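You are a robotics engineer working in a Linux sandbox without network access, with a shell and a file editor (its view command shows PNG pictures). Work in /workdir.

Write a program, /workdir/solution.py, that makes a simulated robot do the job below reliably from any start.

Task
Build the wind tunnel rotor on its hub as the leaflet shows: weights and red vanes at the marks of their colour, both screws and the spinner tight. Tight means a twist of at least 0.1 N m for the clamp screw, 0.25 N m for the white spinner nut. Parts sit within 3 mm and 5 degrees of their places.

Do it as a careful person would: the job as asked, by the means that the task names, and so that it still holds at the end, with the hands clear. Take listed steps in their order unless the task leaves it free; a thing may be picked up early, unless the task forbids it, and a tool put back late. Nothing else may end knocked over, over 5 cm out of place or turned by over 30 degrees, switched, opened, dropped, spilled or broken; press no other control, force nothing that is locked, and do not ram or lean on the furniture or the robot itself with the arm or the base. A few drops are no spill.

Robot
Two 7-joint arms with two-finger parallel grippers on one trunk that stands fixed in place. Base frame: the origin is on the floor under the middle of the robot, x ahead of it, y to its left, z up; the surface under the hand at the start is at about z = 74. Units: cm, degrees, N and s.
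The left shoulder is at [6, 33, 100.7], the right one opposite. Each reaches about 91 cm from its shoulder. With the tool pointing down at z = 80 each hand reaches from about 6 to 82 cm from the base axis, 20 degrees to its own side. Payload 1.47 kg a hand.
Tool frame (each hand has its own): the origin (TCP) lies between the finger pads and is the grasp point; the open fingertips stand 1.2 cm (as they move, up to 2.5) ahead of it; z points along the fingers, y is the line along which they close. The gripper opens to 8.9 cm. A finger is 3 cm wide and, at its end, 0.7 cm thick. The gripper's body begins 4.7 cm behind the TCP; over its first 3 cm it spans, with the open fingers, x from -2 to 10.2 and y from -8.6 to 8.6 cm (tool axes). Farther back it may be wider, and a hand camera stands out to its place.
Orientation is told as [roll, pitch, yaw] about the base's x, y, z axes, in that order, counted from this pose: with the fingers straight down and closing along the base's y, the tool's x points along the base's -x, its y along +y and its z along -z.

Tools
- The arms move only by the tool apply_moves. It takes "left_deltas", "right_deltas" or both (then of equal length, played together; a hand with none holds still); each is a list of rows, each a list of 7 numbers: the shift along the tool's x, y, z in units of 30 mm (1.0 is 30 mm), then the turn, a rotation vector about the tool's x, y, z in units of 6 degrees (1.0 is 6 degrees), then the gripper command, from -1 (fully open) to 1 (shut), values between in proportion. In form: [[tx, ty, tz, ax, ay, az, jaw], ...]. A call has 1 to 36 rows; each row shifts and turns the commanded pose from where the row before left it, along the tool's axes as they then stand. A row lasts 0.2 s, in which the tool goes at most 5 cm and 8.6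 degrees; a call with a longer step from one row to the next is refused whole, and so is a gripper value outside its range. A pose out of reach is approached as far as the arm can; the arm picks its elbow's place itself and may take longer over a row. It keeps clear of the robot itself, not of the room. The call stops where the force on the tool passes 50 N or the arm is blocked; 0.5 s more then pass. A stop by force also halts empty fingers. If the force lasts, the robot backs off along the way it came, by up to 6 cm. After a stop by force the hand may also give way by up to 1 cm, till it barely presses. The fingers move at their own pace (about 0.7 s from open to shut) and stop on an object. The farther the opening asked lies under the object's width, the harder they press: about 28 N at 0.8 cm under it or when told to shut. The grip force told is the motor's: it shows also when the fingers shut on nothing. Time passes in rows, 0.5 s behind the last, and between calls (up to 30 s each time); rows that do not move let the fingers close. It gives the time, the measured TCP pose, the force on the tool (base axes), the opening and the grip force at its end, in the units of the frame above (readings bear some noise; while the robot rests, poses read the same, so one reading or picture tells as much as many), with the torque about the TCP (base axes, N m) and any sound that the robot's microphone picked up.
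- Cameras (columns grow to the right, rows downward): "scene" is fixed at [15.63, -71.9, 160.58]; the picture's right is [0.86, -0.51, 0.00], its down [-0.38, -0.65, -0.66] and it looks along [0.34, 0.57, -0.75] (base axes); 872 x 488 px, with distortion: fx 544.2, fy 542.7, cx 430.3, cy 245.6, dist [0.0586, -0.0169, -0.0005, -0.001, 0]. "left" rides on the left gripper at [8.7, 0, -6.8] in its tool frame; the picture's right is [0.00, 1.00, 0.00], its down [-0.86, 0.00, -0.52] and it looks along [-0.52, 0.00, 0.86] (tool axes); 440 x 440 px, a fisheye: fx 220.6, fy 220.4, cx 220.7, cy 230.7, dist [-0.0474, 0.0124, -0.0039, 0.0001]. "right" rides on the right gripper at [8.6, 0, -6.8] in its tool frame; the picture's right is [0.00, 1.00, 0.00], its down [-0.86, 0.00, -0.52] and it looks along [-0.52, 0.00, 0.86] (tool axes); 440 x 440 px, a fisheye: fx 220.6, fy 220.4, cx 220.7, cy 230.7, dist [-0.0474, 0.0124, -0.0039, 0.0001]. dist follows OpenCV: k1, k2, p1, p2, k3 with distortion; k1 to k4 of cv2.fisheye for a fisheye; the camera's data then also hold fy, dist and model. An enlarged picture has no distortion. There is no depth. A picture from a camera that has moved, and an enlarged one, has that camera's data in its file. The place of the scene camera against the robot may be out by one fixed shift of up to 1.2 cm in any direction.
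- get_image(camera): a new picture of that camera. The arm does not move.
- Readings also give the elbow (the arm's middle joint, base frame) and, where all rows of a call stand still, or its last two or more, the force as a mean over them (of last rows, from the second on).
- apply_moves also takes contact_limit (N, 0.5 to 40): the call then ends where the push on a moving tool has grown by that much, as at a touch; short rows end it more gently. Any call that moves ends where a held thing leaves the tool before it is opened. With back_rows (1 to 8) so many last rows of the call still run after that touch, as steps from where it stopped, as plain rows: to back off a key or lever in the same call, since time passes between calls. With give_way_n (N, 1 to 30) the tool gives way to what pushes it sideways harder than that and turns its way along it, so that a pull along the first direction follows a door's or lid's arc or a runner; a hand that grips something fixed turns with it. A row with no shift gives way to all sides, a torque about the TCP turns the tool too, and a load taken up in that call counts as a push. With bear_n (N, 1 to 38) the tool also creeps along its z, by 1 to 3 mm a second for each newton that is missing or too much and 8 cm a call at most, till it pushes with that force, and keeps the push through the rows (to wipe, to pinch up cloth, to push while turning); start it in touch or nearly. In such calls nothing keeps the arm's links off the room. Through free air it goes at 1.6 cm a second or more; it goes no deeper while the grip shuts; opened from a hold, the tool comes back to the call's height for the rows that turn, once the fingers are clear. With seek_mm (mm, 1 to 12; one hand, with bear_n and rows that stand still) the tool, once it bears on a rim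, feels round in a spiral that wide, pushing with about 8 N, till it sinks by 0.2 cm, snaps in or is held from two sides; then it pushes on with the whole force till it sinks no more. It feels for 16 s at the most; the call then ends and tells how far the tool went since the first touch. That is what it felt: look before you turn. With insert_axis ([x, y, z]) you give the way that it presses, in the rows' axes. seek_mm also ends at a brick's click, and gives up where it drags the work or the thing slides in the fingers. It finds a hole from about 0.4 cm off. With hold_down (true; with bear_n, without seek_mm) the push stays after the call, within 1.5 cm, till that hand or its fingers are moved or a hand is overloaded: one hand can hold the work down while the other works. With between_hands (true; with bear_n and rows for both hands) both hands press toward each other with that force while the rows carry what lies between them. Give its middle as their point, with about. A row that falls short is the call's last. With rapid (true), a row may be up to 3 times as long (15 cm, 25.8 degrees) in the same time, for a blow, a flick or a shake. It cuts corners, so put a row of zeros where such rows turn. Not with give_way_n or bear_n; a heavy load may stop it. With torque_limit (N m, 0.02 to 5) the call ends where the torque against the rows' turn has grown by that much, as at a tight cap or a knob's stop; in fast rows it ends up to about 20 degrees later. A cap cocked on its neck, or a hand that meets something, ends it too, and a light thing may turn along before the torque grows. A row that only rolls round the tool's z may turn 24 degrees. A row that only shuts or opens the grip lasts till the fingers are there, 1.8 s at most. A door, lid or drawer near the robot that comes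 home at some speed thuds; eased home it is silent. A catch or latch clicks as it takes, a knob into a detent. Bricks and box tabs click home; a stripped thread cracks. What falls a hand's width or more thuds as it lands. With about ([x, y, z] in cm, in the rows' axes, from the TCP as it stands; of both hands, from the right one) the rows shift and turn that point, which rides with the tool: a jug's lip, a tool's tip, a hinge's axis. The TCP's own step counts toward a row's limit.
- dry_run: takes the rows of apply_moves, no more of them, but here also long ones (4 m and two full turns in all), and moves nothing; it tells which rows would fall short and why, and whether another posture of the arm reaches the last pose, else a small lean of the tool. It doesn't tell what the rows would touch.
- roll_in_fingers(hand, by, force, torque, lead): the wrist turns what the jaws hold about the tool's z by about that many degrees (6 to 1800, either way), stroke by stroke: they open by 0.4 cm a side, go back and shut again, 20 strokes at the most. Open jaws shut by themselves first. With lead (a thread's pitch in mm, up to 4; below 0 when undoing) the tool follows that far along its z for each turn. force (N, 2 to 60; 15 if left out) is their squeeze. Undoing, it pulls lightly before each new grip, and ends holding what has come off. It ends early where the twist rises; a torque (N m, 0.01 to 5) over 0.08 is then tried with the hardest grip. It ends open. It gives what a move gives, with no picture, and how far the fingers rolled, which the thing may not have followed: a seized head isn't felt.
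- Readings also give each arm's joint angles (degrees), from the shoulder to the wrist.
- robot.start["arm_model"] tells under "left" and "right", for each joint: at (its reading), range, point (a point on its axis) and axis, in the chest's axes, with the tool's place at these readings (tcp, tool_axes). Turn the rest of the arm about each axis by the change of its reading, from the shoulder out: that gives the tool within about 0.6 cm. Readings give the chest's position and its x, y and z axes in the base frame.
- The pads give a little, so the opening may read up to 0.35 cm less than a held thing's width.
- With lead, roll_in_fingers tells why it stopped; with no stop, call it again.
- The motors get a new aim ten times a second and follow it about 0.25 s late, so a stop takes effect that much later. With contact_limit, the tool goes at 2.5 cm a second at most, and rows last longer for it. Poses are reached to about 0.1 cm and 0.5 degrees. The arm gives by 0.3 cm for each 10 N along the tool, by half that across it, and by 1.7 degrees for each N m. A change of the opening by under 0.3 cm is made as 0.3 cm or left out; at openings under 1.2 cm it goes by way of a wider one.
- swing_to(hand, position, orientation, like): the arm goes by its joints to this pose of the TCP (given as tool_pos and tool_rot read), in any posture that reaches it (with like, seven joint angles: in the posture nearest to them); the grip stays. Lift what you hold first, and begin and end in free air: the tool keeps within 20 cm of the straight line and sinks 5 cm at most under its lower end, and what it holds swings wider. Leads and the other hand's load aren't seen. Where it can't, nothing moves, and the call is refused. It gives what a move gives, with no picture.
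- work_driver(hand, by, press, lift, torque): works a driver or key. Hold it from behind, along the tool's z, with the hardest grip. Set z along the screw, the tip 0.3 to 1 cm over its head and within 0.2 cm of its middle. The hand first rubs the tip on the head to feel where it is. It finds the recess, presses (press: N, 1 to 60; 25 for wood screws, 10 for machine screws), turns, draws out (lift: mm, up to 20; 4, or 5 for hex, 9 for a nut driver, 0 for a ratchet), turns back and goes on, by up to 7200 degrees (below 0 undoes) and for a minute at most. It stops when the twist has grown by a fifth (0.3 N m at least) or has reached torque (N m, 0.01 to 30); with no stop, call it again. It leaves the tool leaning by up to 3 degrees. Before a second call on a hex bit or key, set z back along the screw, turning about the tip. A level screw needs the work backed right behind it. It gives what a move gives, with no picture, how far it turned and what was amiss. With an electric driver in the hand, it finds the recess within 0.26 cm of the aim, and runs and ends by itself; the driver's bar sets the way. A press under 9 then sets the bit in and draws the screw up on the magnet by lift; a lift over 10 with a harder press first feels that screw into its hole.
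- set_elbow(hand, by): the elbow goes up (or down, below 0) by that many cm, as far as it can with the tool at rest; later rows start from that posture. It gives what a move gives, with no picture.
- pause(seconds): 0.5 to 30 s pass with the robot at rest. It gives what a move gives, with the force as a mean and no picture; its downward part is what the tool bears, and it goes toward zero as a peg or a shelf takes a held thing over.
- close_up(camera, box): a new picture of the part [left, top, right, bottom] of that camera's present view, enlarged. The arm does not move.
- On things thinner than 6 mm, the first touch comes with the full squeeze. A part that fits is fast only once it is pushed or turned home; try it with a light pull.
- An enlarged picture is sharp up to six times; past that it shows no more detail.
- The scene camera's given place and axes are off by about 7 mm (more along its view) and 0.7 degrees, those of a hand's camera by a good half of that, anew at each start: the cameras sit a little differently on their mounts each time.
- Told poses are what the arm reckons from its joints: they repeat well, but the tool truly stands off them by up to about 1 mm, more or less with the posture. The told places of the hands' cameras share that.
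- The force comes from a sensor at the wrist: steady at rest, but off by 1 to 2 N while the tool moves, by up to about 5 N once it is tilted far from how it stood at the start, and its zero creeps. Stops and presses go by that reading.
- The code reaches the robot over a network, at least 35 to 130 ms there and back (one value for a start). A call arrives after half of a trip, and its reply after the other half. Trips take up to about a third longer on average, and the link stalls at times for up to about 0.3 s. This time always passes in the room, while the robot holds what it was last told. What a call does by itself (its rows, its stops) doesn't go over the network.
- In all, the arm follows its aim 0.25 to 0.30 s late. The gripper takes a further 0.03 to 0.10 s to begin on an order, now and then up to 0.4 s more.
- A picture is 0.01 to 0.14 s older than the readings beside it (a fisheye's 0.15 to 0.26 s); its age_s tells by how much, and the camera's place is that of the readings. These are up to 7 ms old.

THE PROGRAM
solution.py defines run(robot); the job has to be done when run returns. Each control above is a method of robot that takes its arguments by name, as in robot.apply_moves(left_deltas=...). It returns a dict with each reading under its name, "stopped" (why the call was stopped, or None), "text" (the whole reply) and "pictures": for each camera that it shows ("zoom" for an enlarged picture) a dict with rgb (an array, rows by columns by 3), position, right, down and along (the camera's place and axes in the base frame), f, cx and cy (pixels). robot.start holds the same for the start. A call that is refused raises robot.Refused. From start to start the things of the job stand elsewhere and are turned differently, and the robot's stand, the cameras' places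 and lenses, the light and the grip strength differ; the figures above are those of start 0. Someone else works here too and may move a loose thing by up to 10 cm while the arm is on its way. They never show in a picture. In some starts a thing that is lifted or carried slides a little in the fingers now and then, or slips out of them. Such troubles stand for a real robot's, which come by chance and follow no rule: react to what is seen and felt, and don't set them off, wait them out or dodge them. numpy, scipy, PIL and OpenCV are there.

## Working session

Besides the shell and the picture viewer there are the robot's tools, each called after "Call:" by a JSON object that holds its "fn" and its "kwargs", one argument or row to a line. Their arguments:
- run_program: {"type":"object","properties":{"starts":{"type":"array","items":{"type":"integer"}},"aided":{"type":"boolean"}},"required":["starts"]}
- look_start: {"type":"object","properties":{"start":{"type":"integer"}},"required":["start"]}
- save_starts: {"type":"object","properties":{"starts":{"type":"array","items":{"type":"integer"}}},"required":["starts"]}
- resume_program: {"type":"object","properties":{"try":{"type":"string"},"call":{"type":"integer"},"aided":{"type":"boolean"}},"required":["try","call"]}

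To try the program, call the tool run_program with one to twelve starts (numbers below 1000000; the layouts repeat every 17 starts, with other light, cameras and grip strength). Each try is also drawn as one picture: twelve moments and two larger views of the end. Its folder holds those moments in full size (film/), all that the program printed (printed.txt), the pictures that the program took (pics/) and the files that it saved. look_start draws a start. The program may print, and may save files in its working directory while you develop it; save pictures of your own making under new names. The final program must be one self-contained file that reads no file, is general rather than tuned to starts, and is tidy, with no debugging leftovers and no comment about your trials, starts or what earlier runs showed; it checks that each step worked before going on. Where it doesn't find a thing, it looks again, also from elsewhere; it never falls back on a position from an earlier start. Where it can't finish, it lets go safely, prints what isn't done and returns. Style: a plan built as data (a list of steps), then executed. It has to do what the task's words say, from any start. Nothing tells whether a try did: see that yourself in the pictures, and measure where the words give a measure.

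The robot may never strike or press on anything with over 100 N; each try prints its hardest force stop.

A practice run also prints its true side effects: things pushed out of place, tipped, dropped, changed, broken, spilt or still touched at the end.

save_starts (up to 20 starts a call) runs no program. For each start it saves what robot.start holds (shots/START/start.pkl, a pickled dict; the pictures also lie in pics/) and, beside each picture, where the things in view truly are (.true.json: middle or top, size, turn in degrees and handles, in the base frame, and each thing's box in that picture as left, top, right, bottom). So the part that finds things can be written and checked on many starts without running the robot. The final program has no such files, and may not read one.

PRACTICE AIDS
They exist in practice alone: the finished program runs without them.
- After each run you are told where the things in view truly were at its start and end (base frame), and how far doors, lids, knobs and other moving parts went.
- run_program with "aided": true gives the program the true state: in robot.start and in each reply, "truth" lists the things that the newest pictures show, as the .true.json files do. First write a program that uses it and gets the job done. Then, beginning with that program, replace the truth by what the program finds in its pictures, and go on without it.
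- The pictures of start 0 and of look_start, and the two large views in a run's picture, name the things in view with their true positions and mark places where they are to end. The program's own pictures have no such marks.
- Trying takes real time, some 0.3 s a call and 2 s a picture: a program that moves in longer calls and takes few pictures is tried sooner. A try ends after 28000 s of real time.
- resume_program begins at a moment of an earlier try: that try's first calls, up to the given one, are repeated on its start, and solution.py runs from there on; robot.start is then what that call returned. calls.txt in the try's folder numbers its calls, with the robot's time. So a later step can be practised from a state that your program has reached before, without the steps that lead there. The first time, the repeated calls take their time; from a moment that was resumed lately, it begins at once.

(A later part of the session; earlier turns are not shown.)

```bash
cd /workdir && cat src/25_models.py src/27_world.py src/28_kinds.py
```

```text
# ------------------------------------------------------------------ models

BENCH = 74.0
FULL_OPENING = 8.87


def tip_of(opening):
    """How far the fingertips stand ahead of the TCP."""
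    return math.sqrt(5.47 ** 2 - (opening / 2 - 0.85) ** 2) - 2.93


def finger_pieces(opening):
    """Both fingers with their links, in the tool's frame."""
    t, y = tip_of(opening), opening / 2
    one = [box(-1.55, 1.55, y, y + 0.7, t - 4.0, t),
           box(-0.8, 0.8, y, y + 1.35, t - 4.6, t - 0.9),
           np.vstack([box(-1.45, 1.45, y + 0.3, y + 1.7, t - 4.1, t - 4.1),
                      box(-1.45, 1.45, 0.75 * y + 0.3, y + 2.0, -4.7, -4.7),
                      box(-0.8, 0.8, y + 2, 5.35 + 0.74 * y, -4.7 - 0.55 * y, -3.5 - 0.7 * y)])]
    return one + [piece * (1, -1, 1) for piece in one]


PALM = box(-2.3, 2.4, -5.1, 5.1, -8, -4.7)
HAND_BODY = [np.vstack([box(-2.3, 2.3, -5.1, 5.1, -4.7, -4.7), box(-3.8, 3.8, -4.8, 4.8, -15, -15)]),
             box(-5.8, -3.0, -2.2, 2.2, -12, -8),
             np.vstack([box(7.3, 11, -1.3, 1.3, -9.9, -6.4), box(3, 4, -0.6, 0.6, -13, -11.5)]),
             lathe((4.6, -15), (5.0, -28), sides=8)]

HUB_HEIGHT = 6.6
BOLT_CIRCLE, SOCKET_CIRCLE, SWEEP = 3.6, 6.8, 16.6
SHAFT_TOP, POST_HEIGHT = 7.9, 1.4
SHAFT = [lathe((0.77, 0), (0.77, 6.35), (0.5, 6.55)), lathe((0.5, 6.5), (0.5, SHAFT_TOP))]
POST = lathe((0.62, 0), (0.62, POST_HEIGHT), sides=12)
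HUB_BODY = lathe((8.4, -2.4), (8.4, 0), sides=48)
HUB_RINGS = [ray(22.5 + 90 * k, BOLT_CIRCLE) for k in range(4)]
RED_MARKS = [box(s * 5.51, s * 8.1, u * 0.757, u * 1.542, 0, 0) for s in (1, -1) for u in (1, -1)]
HUB_MARKS = [([lathe((1.234, 0)) + p for p in HUB_RINGS], "vivid"), (RED_MARKS, "red")]


def blade_pieces():
    stations = ((1.2, 0.5, 0.45), (1.78, 0.62, 0.42), (2.47, 0.9, 0.33), (3.8, 1.91, 0.3),
                (4.84, 1.92, 0.3), (8.36, 1.64, 0.17), (9.29, 1.39, 0.13), (9.81, 0.92, 0.08))
    a = np.radians(np.arange(0, 360, 22.5))
    cuts = [put(shift(x, 0, 0.7) @ turn(x=blade_twist(x)), np.c_[0 * a, c * np.cos(a), t * np.sin(a)])
            for x, c, t in stations]
    return [np.vstack(cuts[:2]), np.vstack(cuts[1:3]), np.vstack(cuts[2:])]


def blade_twist(x):
    return 38.3 - 2.76 * (x - 1.3)


# A vane's origin is under the middle of its root block; x runs to the tip.
BLOCK = soft_box(-1.2, 1.2, -0.9, 0.9, 0, 1.38, 0.07)
TENON = np.vstack([box(-0.9, 0.9, -0.5, 0.5, -1.66, 0), box(-0.75, 0.75, -0.35, 0.35, -1.81, 0)])
BLADE = blade_pieces()
VANE = [BLOCK, TENON, *BLADE]

# Round parts have their origin in the middle of their foot.
WEIGHT = [lathe((0.6, 0), (0.7, 0.1), (0.7, 2.7), (0.6, 2.8))]
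PIN = [lathe((0.45, 0), (0.6, 0.18), (0.6, 4.22), (0.45, 4.4))]
SHANK, HEAD = 1.0, 0.55
SCREW = [lathe((0.22, 0), (0.29, 0.08), (0.29, SHANK)),
         lathe((0.5, SHANK), (0.54, SHANK + 0.05), (0.54, SHANK + HEAD - 0.15), (0.42, SHANK + HEAD))]
DISC_THICKNESS = 0.32
DISC = [lathe((7.8, 0), (7.8, DISC_THICKNESS), sides=64), lathe((1.9, DISC_THICKNESS), (1.9, 2.0), (1.8, 2.1))]
YELLOW_RING = [lathe((2.6, 0), (2.7, 0.1), (2.7, 1.7), (2.6, 1.8))]
GREEN_RING = [lathe((2.6, 0), (2.7, 0.1), (2.7, 1.2), (2.6, 1.3))]
SPINNER = [lathe((2.7, 0), (2.7, 1.6)),
           lathe((2.6, 1.6), (2.3, 3.0), (1.8, 4.1), (1.0, 5.1), (0.15, 5.6))]

TRAY_HEIGHT = 1.5
TRAY = [soft_box(-8.4, 8.4, -4.2, 4.2, 0, TRAY_HEIGHT, 0.05)]
RACK_HEIGHT = 2.6
RACK = [soft_box(-1.7, 1.7, -16.8, 16.8, 0, RACK_HEIGHT, 0.05), box(1.7, 8.0, -16.8, 16.8, 0, 0.4)]
RACK_SLOTS = [shift(0, 4.2 * (k - 3.5), RACK_HEIGHT) for k in range(8)]
STAND_HEIGHT = 7.0
STAND = [box(-3.4, 3.4, -5.2, 5.2, 0, STAND_HEIGHT)]

# The driver's origin is the tip of its bit.
DRIVER_BODY = soft_box(-2.1, 2.1, -2.1, 2.1, 11.4, 22.4, 0.5)
BIT_TIP = lathe((0.04, 0), (0.28, 0.75), (0.28, 2.0))
DRIVER_SHAPE = [DRIVER_BODY, BIT_TIP, lathe((0.32, 2.0), (0.32, 8.6), sides=12),
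                lathe((0.55, 8.6), (1.45, 9.5), (1.45, 11.4), sides=12), box(-3.15, 3.15, -0.4, 0.4, 10.0, 10.8)]
IN_STAND = shift(z=0.5)


# ------------------------------------------------------- things, clearance

def planes_of(piece):
    return np.unique(np.round(ConvexHull(piece).equations, 3), axis=0)


def middle_of(pieces):
    corners = np.vstack(pieces)
    return (corners.min(0) + corners.max(0)) / 2


def skin(pieces, spacing, extra=0.0):
    """Points all over these pieces; the fourth column is the extra room that each asks for."""
    points = []
    for piece in pieces:
        for a, b, c in piece[ConvexHull(piece).simplices]:
            n = math.ceil(max(norm(b - a), norm(c - a), norm(c - b)) / spacing)
            u, v = np.array([(i, j) for i in range(n + 1) for j in range(n + 1 - i)]).T / n
            points.append(a + np.outer(u, b - a) + np.outer(v, c - a))
    points = np.vstack([*pieces, *points])
    points = points[np.unique(np.round(points / (0.7 * spacing)), axis=0, return_index=True)[1]]
    return np.c_[points, np.full(len(points), extra)]


def carried(where, points):
    return np.c_[put(where, points[:, :3]), points[:, 3]]


class Kind:
    """A sort of thing.

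    colour: what it is spotted by. features: the (shape, colour) pairs that its pose is fitted
    by. rests: the (roll, pitch) angles at which it can lie. mark: the part of it that shows
    its colour as it stands, if not the whole. alike: the turns that leave it looking the same.
    """

    def __init__(self, name, shape, colour=None, features=None, rests=((0, 0),), mark=None, alike=None):
        self.name, self.shape, self.colour = name, shape, colour
        self.features = features or [(shape, colour)]
        self.mark = mark or shape
        self.alike = alike or [np.eye(4)]
        self.round = len(self.alike) > 2
        self.corners = np.vstack(shape)
        self.middle = middle_of(shape)
        self.radius = float(np.linalg.norm(self.corners - self.middle, axis=1).max())
        self.solids = [(planes_of(p), p.min(0), p.max(0)) for p in shape]
        self.rests = [self.settled(turn(y=pitch) @ turn(x=roll)) for roll, pitch in rests]

    def settled(self, where, floor=BENCH):
        """This pose, raised or lowered till the thing stands on the floor given."""
        return moved(where, (floor - put(where, self.corners)[:, 2].min()) * EZ)

    def marked(self, where):
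        return placed(where, self.mark if tilt_of(where) < 10 else self.shape)

    def skin(self):
        return skin(self.shape, 0.4 + self.radius / 20)


class Thing:
    """A thing at its place. It is sure once its pose is known well enough to plan a grip by."""

    def __init__(self, kind, where, quality=1.0, sure=False):
        self.kind, self.where, self.quality, self.sure = kind, where, quality, sure
        self.fitted = self.tight = False

    @property
    def middle(self):
        return put(self.where, self.kind.middle)

    @property
    def corners(self):
        return put(self.where, self.kind.corners)

    @property
    def pieces(self):
        return placed(self.where, self.kind.shape)

    def distance(self, points, most):
        """The least distance from these points to the thing, told up to most."""
        span = most + points[:, 3].max()
        near = points[np.linalg.norm(points[:, :3] - self.middle, axis=1) < self.kind.radius + span]
        local = put(inv(self.where), near[:, :3])
        for planes, low, high in self.kind.solids if len(near) else ():
            k = ((local > low - span) & (local < high + span)).all(1)
            if k.any():
                most = min(most, ((local[k] @ planes[:, :3].T + planes[:, 3]).max(1) - near[k, 3]).min())
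        return float(most)

    def hides(self, points, eye):
        """Which of these points lie in the thing, or behind it as seen from the eye."""
        hidden = np.zeros(len(points), bool)
        sight = points - eye
        aside = np.linalg.norm(np.cross(sight, self.middle - eye), axis=1) / np.linalg.norm(sight, axis=1)
        if aside.min() < self.kind.radius:
            local = put(inv(self.where), np.vstack([eye, points]))
            for planes, _, _ in self.kind.solids:
                out = local @ planes[:, :3].T + planes[:, 3] + 0.04
                crossing = out[1:] / np.where(np.abs(out[1:] - out[0]) < 1e-9, 1e-9, out[1:] - out[0])
                enter = np.where(out[1:] > 0, np.where(out[0] > 0, 2, crossing), 0).max(1)
                hidden |= enter < np.where((out[0] > 0) & (out[1:] <= 0), crossing, 1).min(1)
        return hidden


def clearance(things, points, poses, most=1.0, enough=-9.0, floor=BENCH):
    """The least distance from the things and the floor to points carried through the poses.

    The search ends as soon as it falls under enough.
    """
    middles = [thing.middle for thing in things]
    for where in poses:
        world = carried(where, points)
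        low, high = (world[:, :3] - world[:, 3:]).min(0), (world[:, :3] + world[:, 3:]).max(0)
        most = min(most, low[2] - floor)
        for thing, middle in zip(things, middles):
            if most >= enough and norm(middle - np.clip(middle, low, high)) < thing.kind.radius + most:
                most = thing.distance(world, most)
        if most < enough:
            break
    return most


@functools.lru_cache(maxsize=None)
def hand(opening):
    """The gripper at this opening."""
    p = finger_pieces(opening)
    kind = Kind("hand", p + HAND_BODY)
    kind.skin = np.vstack([skin(p[0:2] + p[3:5], 0.45), skin([p[2], p[5]], 0.9, 0.25), skin(HAND_BODY, 1.3, 0.45)])
    return kind


# ------------------------------------------------------ the sorts of things

BOTH_WAYS = [np.eye(4), turn(z=180)]
ROUND = [turn(z=angle) for angle in range(0, 360, 15)]
STANDING_OR_LYING = ((0, 0), (0, 90))
VANE_RESTS = ((-75.5, -3.1), (-12, 14), (120, 0), (165, 5))


def reversible(length):
    return ROUND + [shift(z=length) @ turn(x=180) @ spin for spin in ROUND]


def circle(radius, x=0.0, y=0.0, z=0.0):
    return lathe((radius, z)) + (x, y, 0)


FOREARM = Kind("forearm", [lathe((6, -5), (6, 37), sides=8)])
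HUB = Kind("hub", [HUB_BODY, put(turn(z=-22.5), box(-7.5, 7.5, -7.5, 7.5, -HUB_HEIGHT, -5.0)),
                   lathe((5.5, -5.4), (5.5, -2.4), sides=12), *SHAFT,
                   *(POST + ray(a, BOLT_CIRCLE) for a in (67.5, 247.5))], "steel", HUB_MARKS)
LEAFLET = Kind("leaflet", [np.array([(x, y, z) for y in (-21.1, 21.1) for x, z in ((0, 0), (14.3, 26.3), (18.7, 0))])],
               "white", mark=[box(0, 6, -21, 21, 0, 0)])
TRAY_HOLES = {"weight": [(x, -2.1, 0.8) for x in (-6.3, -2.1, 2.1, 6.3)],
              "pin": [(x, 2.1, 0.7) for x in (-6.3, -2.1)], "screw": [(x, 2.1, 0.38) for x in (2.1, 6.3)]}
TRAY_KIND = Kind("tray", TRAY, "wood", [(TRAY, "wood"), (
    [circle(r, x, y, TRAY_HEIGHT) for holes in TRAY_HOLES.values() for x, y, r in holes], "any")])
RACK_KIND = Kind("rack", RACK, "not bench", [(RACK, "wood"), ([box(-1.7, 1.7, -16.8, 16.8, 2.6, 2.6)], "any")])
STAND_KIND = Kind("stand", STAND, "wood", [(STAND, "wood"), (placed(IN_STAND, [DRIVER_BODY]), "orange")])
DRIVER = Kind("driver", DRIVER_SHAPE, "orange", [([DRIVER_BODY], "orange"), ([BIT_TIP], "any")],
              rests=((90, 0),), mark=[box(-2.1, 2.1, -2.1, 2.1, 22.4, 22.4)])
BLUE_WEIGHT = Kind("blue weight", WEIGHT, "blue", rests=STANDING_OR_LYING, alike=reversible(2.8))
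BRASS_WEIGHT = Kind("brass weight", WEIGHT, "yellow", rests=STANDING_OR_LYING, alike=reversible(2.8))
DOWEL = Kind("dowel pin", PIN, "metal", [(PIN, "any")], STANDING_OR_LYING, [circle(0.55, z=4.4)], reversible(4.4))
RED_VANE = Kind("red vane", VANE, "red", rests=VANE_RESTS)
BLACK_VANE = Kind("black vane", VANE, "black", rests=VANE_RESTS)
DISC_HOLES = [circle(r, s * x, s * y, 0.2) for s in (1, -1) for r, x, y in ((0.38, 3.6, 0), (0.7, 0, 3.6))]
CLAMP = Kind("clamp disc", DISC, "white", [(DISC, "steel"), (DISC_HOLES, "any")], alike=BOTH_WAYS)
CLAMP_SCREW = Kind("screw", SCREW, "metal", [(SCREW, "any")], rests=((0, 75),), alike=ROUND)
YELLOW = Kind("yellow ring", YELLOW_RING, "yellow", alike=ROUND)
GREEN = Kind("green ring", GREEN_RING, "green", alike=ROUND)
NUT = Kind("spinner", SPINNER, "white", [(SPINNER, "any")], alike=ROUND)

# The places in the tray and the rack where each sort of part is kept.
SLOTS = {kind: (TRAY_KIND, [shift(x, y, z) for x, y, _ in TRAY_HOLES[holes]])
         for kind, holes, z in ((BLUE_WEIGHT, "weight", 0.6), (BRASS_WEIGHT, "weight", 0.6), (DOWEL, "pin", 0.6),
                                (CLAMP_SCREW, "screw", 1.12))}
SLOTS[RED_VANE] = SLOTS[BLACK_VANE] = (RACK_KIND, RACK_SLOTS)
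SLOTS[DRIVER] = (STAND_KIND, [IN_STAND])
# The turns that a thing's colour alone, seen from above, does not tell apart.
SPINS = {LEAFLET: (0, 180), TRAY_KIND: (0, 180), RACK_KIND: (0, 180), CLAMP_SCREW: range(0, 360, 60),
         CLAMP: range(0, 180, 12)}
STOCK = ((LEAFLET, 1), (CLAMP, 1), (RACK_KIND, 1), (TRAY_KIND, 1), (YELLOW, 1), (GREEN, 1), (RED_VANE, 2),
         (BLACK_VANE, 6), (NUT, 1), (BLUE_WEIGHT, 2), (BRASS_WEIGHT, 2), (DOWEL, 2), (CLAMP_SCREW, 2))
```

```bash
cd /workdir && cat src/30_arm.py src/40_find.py
```

```text
# ------------------------------------------------------------------ an arm

def line(start, goal, step=3.0):
    """The poses of a straight path, one for each row."""
    far, angle = gap(start, goal)
    n = max(1, math.ceil(max(far / step, angle / min(8.0, 3 * step + 1))))
    return [between(start, goal, k / n) for k in range(1, n + 1)]


class Arm:
    """One arm with its gripper and camera."""

    def __init__(self, robot, name):
        start = robot.start
        self.robot, self.name, self.reading = robot, name, start
        self.side = 1.0 if name == "left" else -1.0
        chest = pose(start["chest position"], np.array(start["chest axes"], float).T)
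        self.chain = Chain(start["arm_model"][name], chest)
        self.home = upright((33, 45 * self.side, 114), 180 + 20 * self.side)
        self.aim, self.opening = self.pose, FULL_OPENING
        self.lens = start["pictures"][name]
        self.mount, self.fix = inv(self.pose) @ View(self.lens).told, np.eye(4)
        self.balance = np.ones(3, np.float32)
        self.hub = None                     # the hub's pose as this arm reckons it
        self.load, self.grip = None, None   # what it holds, and how

    def read(self, what):
        return np.array(self.reading[f"{self.name}_{what}"], float)

    @property
    def pose(self):
        r = Rotation.from_euler("xyz", self.read("tool_rot"), degrees=True).as_matrix()
        return pose(self.read("tool_pos"), r @ DOWN)

    @property
    def width(self):
        return float(self.read("gripper_width"))

    @property
    def camera(self):
        """The camera's pose in the tool's frame."""
        return self.mount @ self.fix

    @property
    def skin(self):
        """Points on the hand and on its load, in the tool's frame."""
        points = hand(round(max(self.width, self.opening), 1)).skin
        return np.vstack([points, carried(inv(self.grip.tool), self.load.kind.skin)]) if self.load else points

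    @property
    def bulk(self):
        """The hand, its load and the forearm, as things that the other arm has to avoid."""
        elbow, wrist = self.chain.forward(self.read("joint angles"))[1][[3, 5]]
        return [Thing(hand(round(self.width, 1)), self.pose), Thing(FOREARM, pose(elbow, align(EZ, wrist - elbow))),
                *([self.load] if self.load else [])]

    def bearing(self, point):
        return heading(np.asarray(point) - self.chain.shoulder)

    def posture(self, goal):
        """Joint angles for this pose if it is within easy reach, else None."""
        q = self.chain.solve(goal)
        return q if q is not None and abs(q[6]) < 160 else None

    def links(self, q):
        """Balls that cover the forearm and the wrist."""
        points = self.chain.forward(q)[1]
        return np.c_[np.linspace(points[3], points[5], 8), np.full(8, 6.0)]

    # Moving.

    def follow(self, path, **options):
        """Plays a list of poses. Returns why it was stopped, or None."""
        jaw = float(np.clip(1 - 2 * self.opening / FULL_OPENING, -1, 1))
        for i in range(0, len(path), 36):
            part = path[i:i + 36]
            steps = [inv(a) @ b for a, b in zip([self.aim] + part, part)]
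            rows = [[*map(float, step[:3, 3] / 3), *map(float, rotv(step) / 6), jaw] for step in steps]
            self.reading = self.robot.apply_moves(**{self.name + "_deltas": rows}, **options)
            stopped = self.reading["stopped"]
            self.aim = self.pose if stopped else part[-1]
            self.keep_track()
            if stopped:
                return stopped
        return None

    def keep_track(self):
        """Notes where the load is now, or that it is gone."""
        if self.load:
            self.load.where = self.pose @ inv(self.grip.tool)
            if self.width < 0.4 * self.grip.width:
                thing, self.load = self.load, None
                thing.where, thing.sure = thing.kind.settled(thing.where), False
                raise Trouble(f"the {thing.kind.name} slipped out of the {self.name} hand")

    def call(self, control, **arguments):
        """Runs one of the robot's own routines with this hand. Returns its report."""
        self.reading = getattr(self.robot, control)(hand=self.name, **arguments)
        self.aim = self.pose
        self.keep_track()
        return self.reading["text"]

    def go(self, path, within=0.3):
        """Moves through free air, and corrects the end till it is within so many cm."""
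        goal, idle = path[-1], self.read("force")
        for _ in range(4):
            if self.follow(path + [goal]) or norm(self.read("force") - idle) > 10:
                self.relax()
                raise Trouble(f"the {self.name} arm met something on its way")
            far, angle = gap(self.pose, goal)
            self.aim = between(self.aim, self.pose, 1.0 if far > 0.2 or angle > 1 else 0.6)
            if far < within and angle < 0.4 + 4 * within:
                return
            path = line(self.aim, goal)
        if far > within + 0.3 or angle > 3:
            raise Trouble(f"the {self.name} arm fell {far:.1f} cm and {angle:.0f} degrees short")

    def move(self, goal, step=3.0, within=0.3):
        self.go(line(self.aim, goal, step), within)

    def feel(self, goal, force=4.0, step=0.4, via=None):
        """Moves toward the goal till it touches something. Returns how far short it ended."""
        via = between(self.aim, goal, 0.1) if via is None else via
        way = unit(goal[:3, 3] - via[:3, 3])
        self.follow(line(self.aim, via, step) + line(via, goal, step) + [goal], contact_limit=force)
        return float((goal[:3, 3] - self.pose[:3, 3]) @ way)

    def relax(self):
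        """Ends a push: a move that is stopped at once takes the arm's aim back to where it stands."""
        self.follow([moved(self.aim, 0.4 * unit(self.read("force")))], contact_limit=1)
        self.aim = self.pose

    def push(self, height, force):
        """Presses straight down, giving way to the sides, till the tool is at this height or bears this force."""
        idle = self.read("force")[2]
        for _ in range(12):
            missing = force - (self.read("force")[2] - idle)
            if missing < 2 or self.pose[2, 3] < height:
                break
            self.follow(line(self.aim, moved(self.aim, -min(0.9, 0.2 + missing / 20) * EZ), 0.12), give_way_n=1.5)
        reached = self.pose[2, 3]
        self.relax()
        return reached

    def seek(self, radius):
        """Feels round for a hole under the load."""
        down = self.aim[:3, :3].T @ -EZ
        if not self.follow([self.aim] * 3, bear_n=8, seek_mm=10 * radius, insert_axis=down.tolist()):
            self.relax()

    def open(self, opening):
        self.opening = min(opening, FULL_OPENING)
        self.follow([self.aim] * 3)

    def glide(self, start, goal, step=3.0):
        """A straight path on which the wrist turns the way that its joints allow."""
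        q0, q1 = self.read("joint angles"), self.chain.solve(goal, margin=0)
        if q1 is None:
            return line(start, goal, step)
        e0, e1 = (rotv(inv(self.chain.forward(q)[0]) @ p) for q, p in ((q0, start), (q1, goal)))
        fine = [start]
        for s in np.linspace(0, 1, 13)[1:]:
            r = self.chain.forward(q0 + (q1 - q0) * s)[0][:3, :3] @ rotm(e0 + (e1 - e0) * s)
            fine += line(fine[-1], pose(start[:3, 3] * (1 - s) + goal[:3, 3] * s, r), 0.4)
        rows = [start]
        for here, after in zip(fine[1:], fine[2:]):
            far, angle = gap(rows[-1], after)
            if far > step or angle > 8.3:
                rows.append(here)
        return rows[1:] + [goal]

    def swing(self, goal):
        """Goes by the joints, into the posture that the plans count on."""
        q = self.posture(goal)
        if np.abs(q - self.read("joint angles")).max() > 15:
            angles = Rotation.from_matrix(goal[:3, :3] @ DOWN).as_euler("xyz", degrees=True)
            with contextlib.suppress(self.robot.Refused):
                self.call("swing_to", position=goal[:3, 3].tolist(), orientation=angles.tolist(), like=q.tolist())

    # Looking.

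    def close_up(self, points, border=0.0):
        """An enlarged picture that holds these points and a border (cm) round them."""
        c = put(inv(self.pose @ self.camera), np.atleast_2d(points))
        depth = np.maximum(c[:, 2:], 1.0)
        low, high = ((c[:, :2] - border) / depth).min(0), ((c[:, :2] + border) / depth).max(0)
        part = self.box_for(np.clip((low + high) / 2, -1.1, 1.1), np.clip((high - low).max() / 2, 0.165, 1.2))
        view = View(self.robot.close_up(camera=self.name, box=part)["pictures"]["zoom"], self.fix)
        view.balance, view.tool = self.balance, view.told @ inv(self.mount)
        view.fingers = placed(view.tool, finger_pieces(self.width) + [PALM])
        return view

    def box_for(self, middle, half):
        """The part of the fisheye picture whose enlargement is this square of the image plane."""
        lens, s, one = self.lens, np.linspace(-1, 1, 9), np.ones(9)

        def side(x, y):
            xy = middle + half * np.c_[x, y]
            r = np.maximum(np.linalg.norm(xy, axis=1, keepdims=True), 1e-9)
            bent = sum(k * np.arctan(r) ** (2 * i + 1) for i, k in enumerate([1, *lens["dist"]]))
            return xy * bent / r * (lens["f"], lens["fy"]) + (lens["cx"], lens["cy"])
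        low = np.array([side(-one, s)[:, 0].max(), side(s, -one)[:, 1].max()])
        high = np.array([side(one, s)[:, 0].min(), side(s, one)[:, 1].min()])
        centre, last = (low + high) / 2, np.array(lens["rgb"].shape[1::-1]) - 1
        corners = np.clip([np.minimum(low, centre - 12), np.maximum(high, centre + 12)], 0, last)
        return [int(round(v)) for v in corners.ravel()]

    def viewpoints(self, target, toward, distance):
        """Tool poses that put the camera at this distance from the target, the likeliest first.

        toward is the wanted direction from the target to the camera.
        """
        bearing, choices = self.bearing(target), []
        leans = [(0, 0), *itertools.product((15, 30, 45), range(0, 360, 45))]
        for (lean, aside), spin in itertools.product(leans, range(-135, 136, 15)):
            r = rotm(ray(bearing + aside - 90, lean)) @ rotm((0, 0, bearing + 180 + spin)) @ DOWN
            for sight in (12, 22, 32):
                look = rotm((0, -sight, 0)) @ EZ
                miss = math.degrees(math.acos(np.clip(-(r @ look) @ unit(toward), -1, 1)))
                cost = miss + 0.4 * lean - 4 * (r[:, 0] @ self.aim[:3, 0])
                choices.append((cost, pose(target - r @ (self.camera[:3, 3] + look * distance), r)))
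        return [where for _, where in sorted(choices, key=lambda c: c[0])]


# ---------------------------------------------------------- finding things

class Survey:
    """Views of one area, laid over each other as seen from above."""

    CELL = 0.25

    def __init__(self, views, low, high, known=()):
        self.views, self.low = views, np.array(low, float)
        self.size = tuple(int(n) for n in (np.array(high) - low) / self.CELL)
        self.weights = []
        for view in views:
            pixels = np.stack(np.meshgrid(*(np.arange(n) for n in view.size)), -1)
            steep = np.maximum(-view.rays(pixels)[..., 2], 0) ** 8
            self.weights.append(steep.astype(np.float32))
        self.cover([piece for thing in known for piece in thing.pieces])
        self.bare = self.bench = np.ones(self.size[::-1], np.uint8)

    def find_bench(self):
        """Marks where the bench is, and where it is bare."""
        other, seen = self.plan("not bench", BENCH)
        bare = cv2.morphologyEx(np.uint8((other < 0.3) * seen), cv2.MORPH_OPEN, np.ones((5, 5)))
        count, labels, stats, _ = cv2.connectedComponentsWithStats(bare)
        if count < 2:
            raise Lost("the bench is not to be seen")
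        self.bare = np.uint8(labels == 1 + np.argmax(stats[1:, cv2.CC_STAT_AREA]))
        top = cv2.fillConvexPoly(0 * bare, cv2.convexHull(cv2.findNonZero(self.bare)), 1)
        self.bench = cv2.erode(top, np.ones((7, 7)))
        return self

    def cover(self, pieces):
        """Leaves out what these pieces and the fingers hide."""
        for view, weight in zip(self.views, self.weights):
            weight[cv2.dilate(silhouette(view, pieces + view.fingers), np.ones((5, 5), np.uint8)) > 0] = 0

    def plan(self, colour, z):
        """How much each cell at this height has the colour, and whether it was seen."""
        total, weights = 0.0, 1e-9
        cells = np.array([[self.CELL, 0, self.low[0]], [0, self.CELL, self.low[1]], [0, 0, z], [0, 0, 1]])
        for view, weight in zip(self.views, self.weights):
            lens = np.array([[view.f[0], 0, view.centre[0]], [0, view.f[1], view.centre[1]], [0, 0, 1]])
            both = cv2.warpPerspective(cv2.merge([channel(view, colour) * weight, weight]),
                                       lens @ inv(view.pose)[:3] @ cells, self.size,
                                       flags=cv2.INTER_LINEAR | cv2.WARP_INVERSE_MAP)
            total, weights = total + both[..., 0], weights + both[..., 1]
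        return total / weights, (weights > 1e-3).astype(np.float32)

    def point(self, column, row, z=BENCH):
        return np.array([*(self.low + self.CELL * np.array([column, row])), z])

    def peak(self, plan, z):
        """The highest value of a plan, and its place."""
        row, column = np.unravel_index(plan.argmax(), plan.shape)
        return float(plan[row, column]), self.point(column, row, z)

    def stencil(self, pieces, radius):
        n = int(radius / self.CELL)
        mask = np.zeros((2 * n + 1, 2 * n + 1), np.uint8)
        for piece in pieces:
            corners = piece[:, :2] / self.CELL + n
            cv2.fillConvexPoly(mask, np.round(corners[hull_of(corners)] * 16).astype(np.int32), 1, shift=4)
        return mask

    def matches(self, kind, rest, most, least=0.2):
        """The places where a thing that lies this way may be: (score, pose), the best first."""
        mark = kind.marked(rest)
        middle = middle_of(mark)
        reach = np.linalg.norm((np.vstack(mark) - middle)[:, :2], axis=1).max()
        colour, seen = self.plan(kind.colour, middle[2])
        around = colour = colour + 0.3 * (1 - seen)
        if kind.colour == "metal":      # shadows look like metal too, but have no bare bench round them
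            around = np.maximum(colour, 1.5 * self.plan("not bench", middle[2])[0] + 1 - seen)
        rim = cv2.getStructuringElement(cv2.MORPH_ELLIPSE, (2 * int(2.5 + reach / 4) + 1,) * 2)
        circular = kind is CLAMP or kind.round and tilt_of(rest) < 1
        yaws = np.arange(0, 360, 360 if circular else min(30, round(45 / reach)))
        best, best_yaw = np.zeros_like(colour), np.zeros_like(colour)
        for yaw in yaws:
            inside = self.stencil(placed(turn(z=yaw) @ pose(-middle), mark), reach + 2.5)
            band = cv2.dilate(inside, rim) - inside
            score = cv2.filter2D(colour, -1, inside / inside.sum()) - cv2.filter2D(around, -1, band / band.sum())
            best_yaw[score > best] = yaw
            best = np.maximum(best, score)
        found, best = [], best * self.bench
        while len(found) < most and best.max() > least:
            row, column = np.unravel_index(best.argmax(), best.shape)
            at = pose(self.point(column, row, middle[2]))
            found.append((float(best[row, column]), at @ turn(z=best_yaw[row, column]) @ pose(-middle) @ rest))
            cv2.circle(best, (int(column), int(row)), int((1.2 + 0.3 * reach) / self.CELL), 0, -1)
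        return found


def spot_hub(survey):
    """The best match for the hub's coloured marks: (score up to 1, pose)."""
    top = BENCH + HUB_HEIGHT
    red, vivid, white = (survey.plan(colour, top)[0] for colour in ("red", "vivid", "white"))
    face = survey.stencil([HUB_BODY], 9).astype(np.float32)
    best = (0.0, None)
    for yaw in range(-90, 90, 5):
        score = cv2.filter2D(white, -1, face / face.sum())
        for plan, (shape, _) in zip((vivid, red), HUB_MARKS):
            marks = survey.stencil(placed(turn(z=yaw), shape), 9)
            score *= np.maximum(cv2.filter2D(plan, -1, (1.2 * marks - 0.2 * face) / marks.sum()), 0)
        score, place = survey.peak(score, top)
        if score > best[0]:
            best = (score, pose(place) @ turn(z=yaw))
    return best


def best_views(views, point, most=3):
    """The views that show this point best."""
    def merit(view):
        off = np.abs(view.project(point) / view.size - 0.5).max()
        return unit(view.eye - point)[2] - 2 * max(off - 0.3, 0)
    return sorted((v for v in views if v.shows(v.project(point), 5)), key=merit, reverse=True)[:most]


def presence(views, colour, pieces):
    """How much of this colour the views show where these pieces are."""
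    shares = [cv2.mean(channel(view, colour), silhouette(view, pieces))[0]
              for view in best_views(views, middle_of(pieces))]
    return float(np.mean(shares)) if shares else 0.0


def weigh(views, kind, guess, freedom, search, known):
    """The thing that fits these views best near the guess, with a quality from 0 to 1."""
    views = best_views(views, middle_of(kind.marked(guess)))
    where, share = fit(views, kind.features, guess, freedom, 0.35, search, known)
    return Thing(kind, where, share * min(1.0, 2 * presence(views, kind.colour, kind.marked(where))))


def is_new(thing, known):
    return all(norm(thing.middle - other.middle) > 0.5 + 0.5 * min(thing.kind.radius, other.kind.radius)
               for other in known if other.kind.radius < 2 * thing.kind.radius)


def in_holders(survey, kind, known):
    """What may be parts of this kind at their places in the tray or the rack."""
    holder, slots = SLOTS.get(kind, (None, []))
    places = [thing.where @ slot for thing in known if thing.kind is holder for slot in slots]
    return [weigh(survey.views, kind, where, (0.1, 0.1, 0, 0, 0, 0 if kind.round else 2), 0, known)
            for where in places
            if is_new(Thing(kind, where), known) and presence(survey.views, kind.colour, kind.marked(where)) > 0.2]


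def on_the_bench(survey, kind, known, propped=False):
    """What may be things of this kind lying on the bench or, if propped, on something low."""
    matches = [match for rest in kind.rests for match in survey.matches(kind, rest, 3)]
    freedom, search = ((1, 1, 2, 15, 15, 15), 2.0) if propped else ((1, 1, 0, 0, 0, 10), 0.6)
    things = []
    for (score, where), spin in itertools.product(matches, SPINS.get(kind, (0,))):
        centre = pose(middle_of(kind.marked(where)))
        where = centre @ turn(z=spin) @ inv(centre) @ where
        faces_away = kind is LEAFLET and where[:2, 0] @ where[:2, 3] < 0
        if score > 0.55 * max(s for s, _ in matches) and not faces_away and is_new(Thing(kind, where), known):
            things.append(weigh(survey.views, kind, where, freedom, search, known))
            things[-1].quality *= min(1.0, 0.3 + 1.3 * score)
    return things


def spot(survey, kind, count, known):
    """Up to count things of this kind that are not among the known ones."""
    found, maybe = [], in_holders(survey, kind, known)

    def accept(least):
        before = len(found)
        for thing in sorted(maybe, key=lambda t: -t.quality):
            if len(found) < count and thing.quality > least and is_new(thing, known + found):
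                thing.sure = thing.quality > 0.45 and tilt_of(thing.where) < 1 and kind is not CLAMP
                found.append(thing)
                if kind not in (TRAY_KIND, RACK_KIND):
                    survey.cover(thing.pieces)
        return len(found) > before

    accept(0.5)
    while len(found) < count:
        maybe += on_the_bench(survey, kind, known + found)
        if not accept(0.25):
            break
    return found
```

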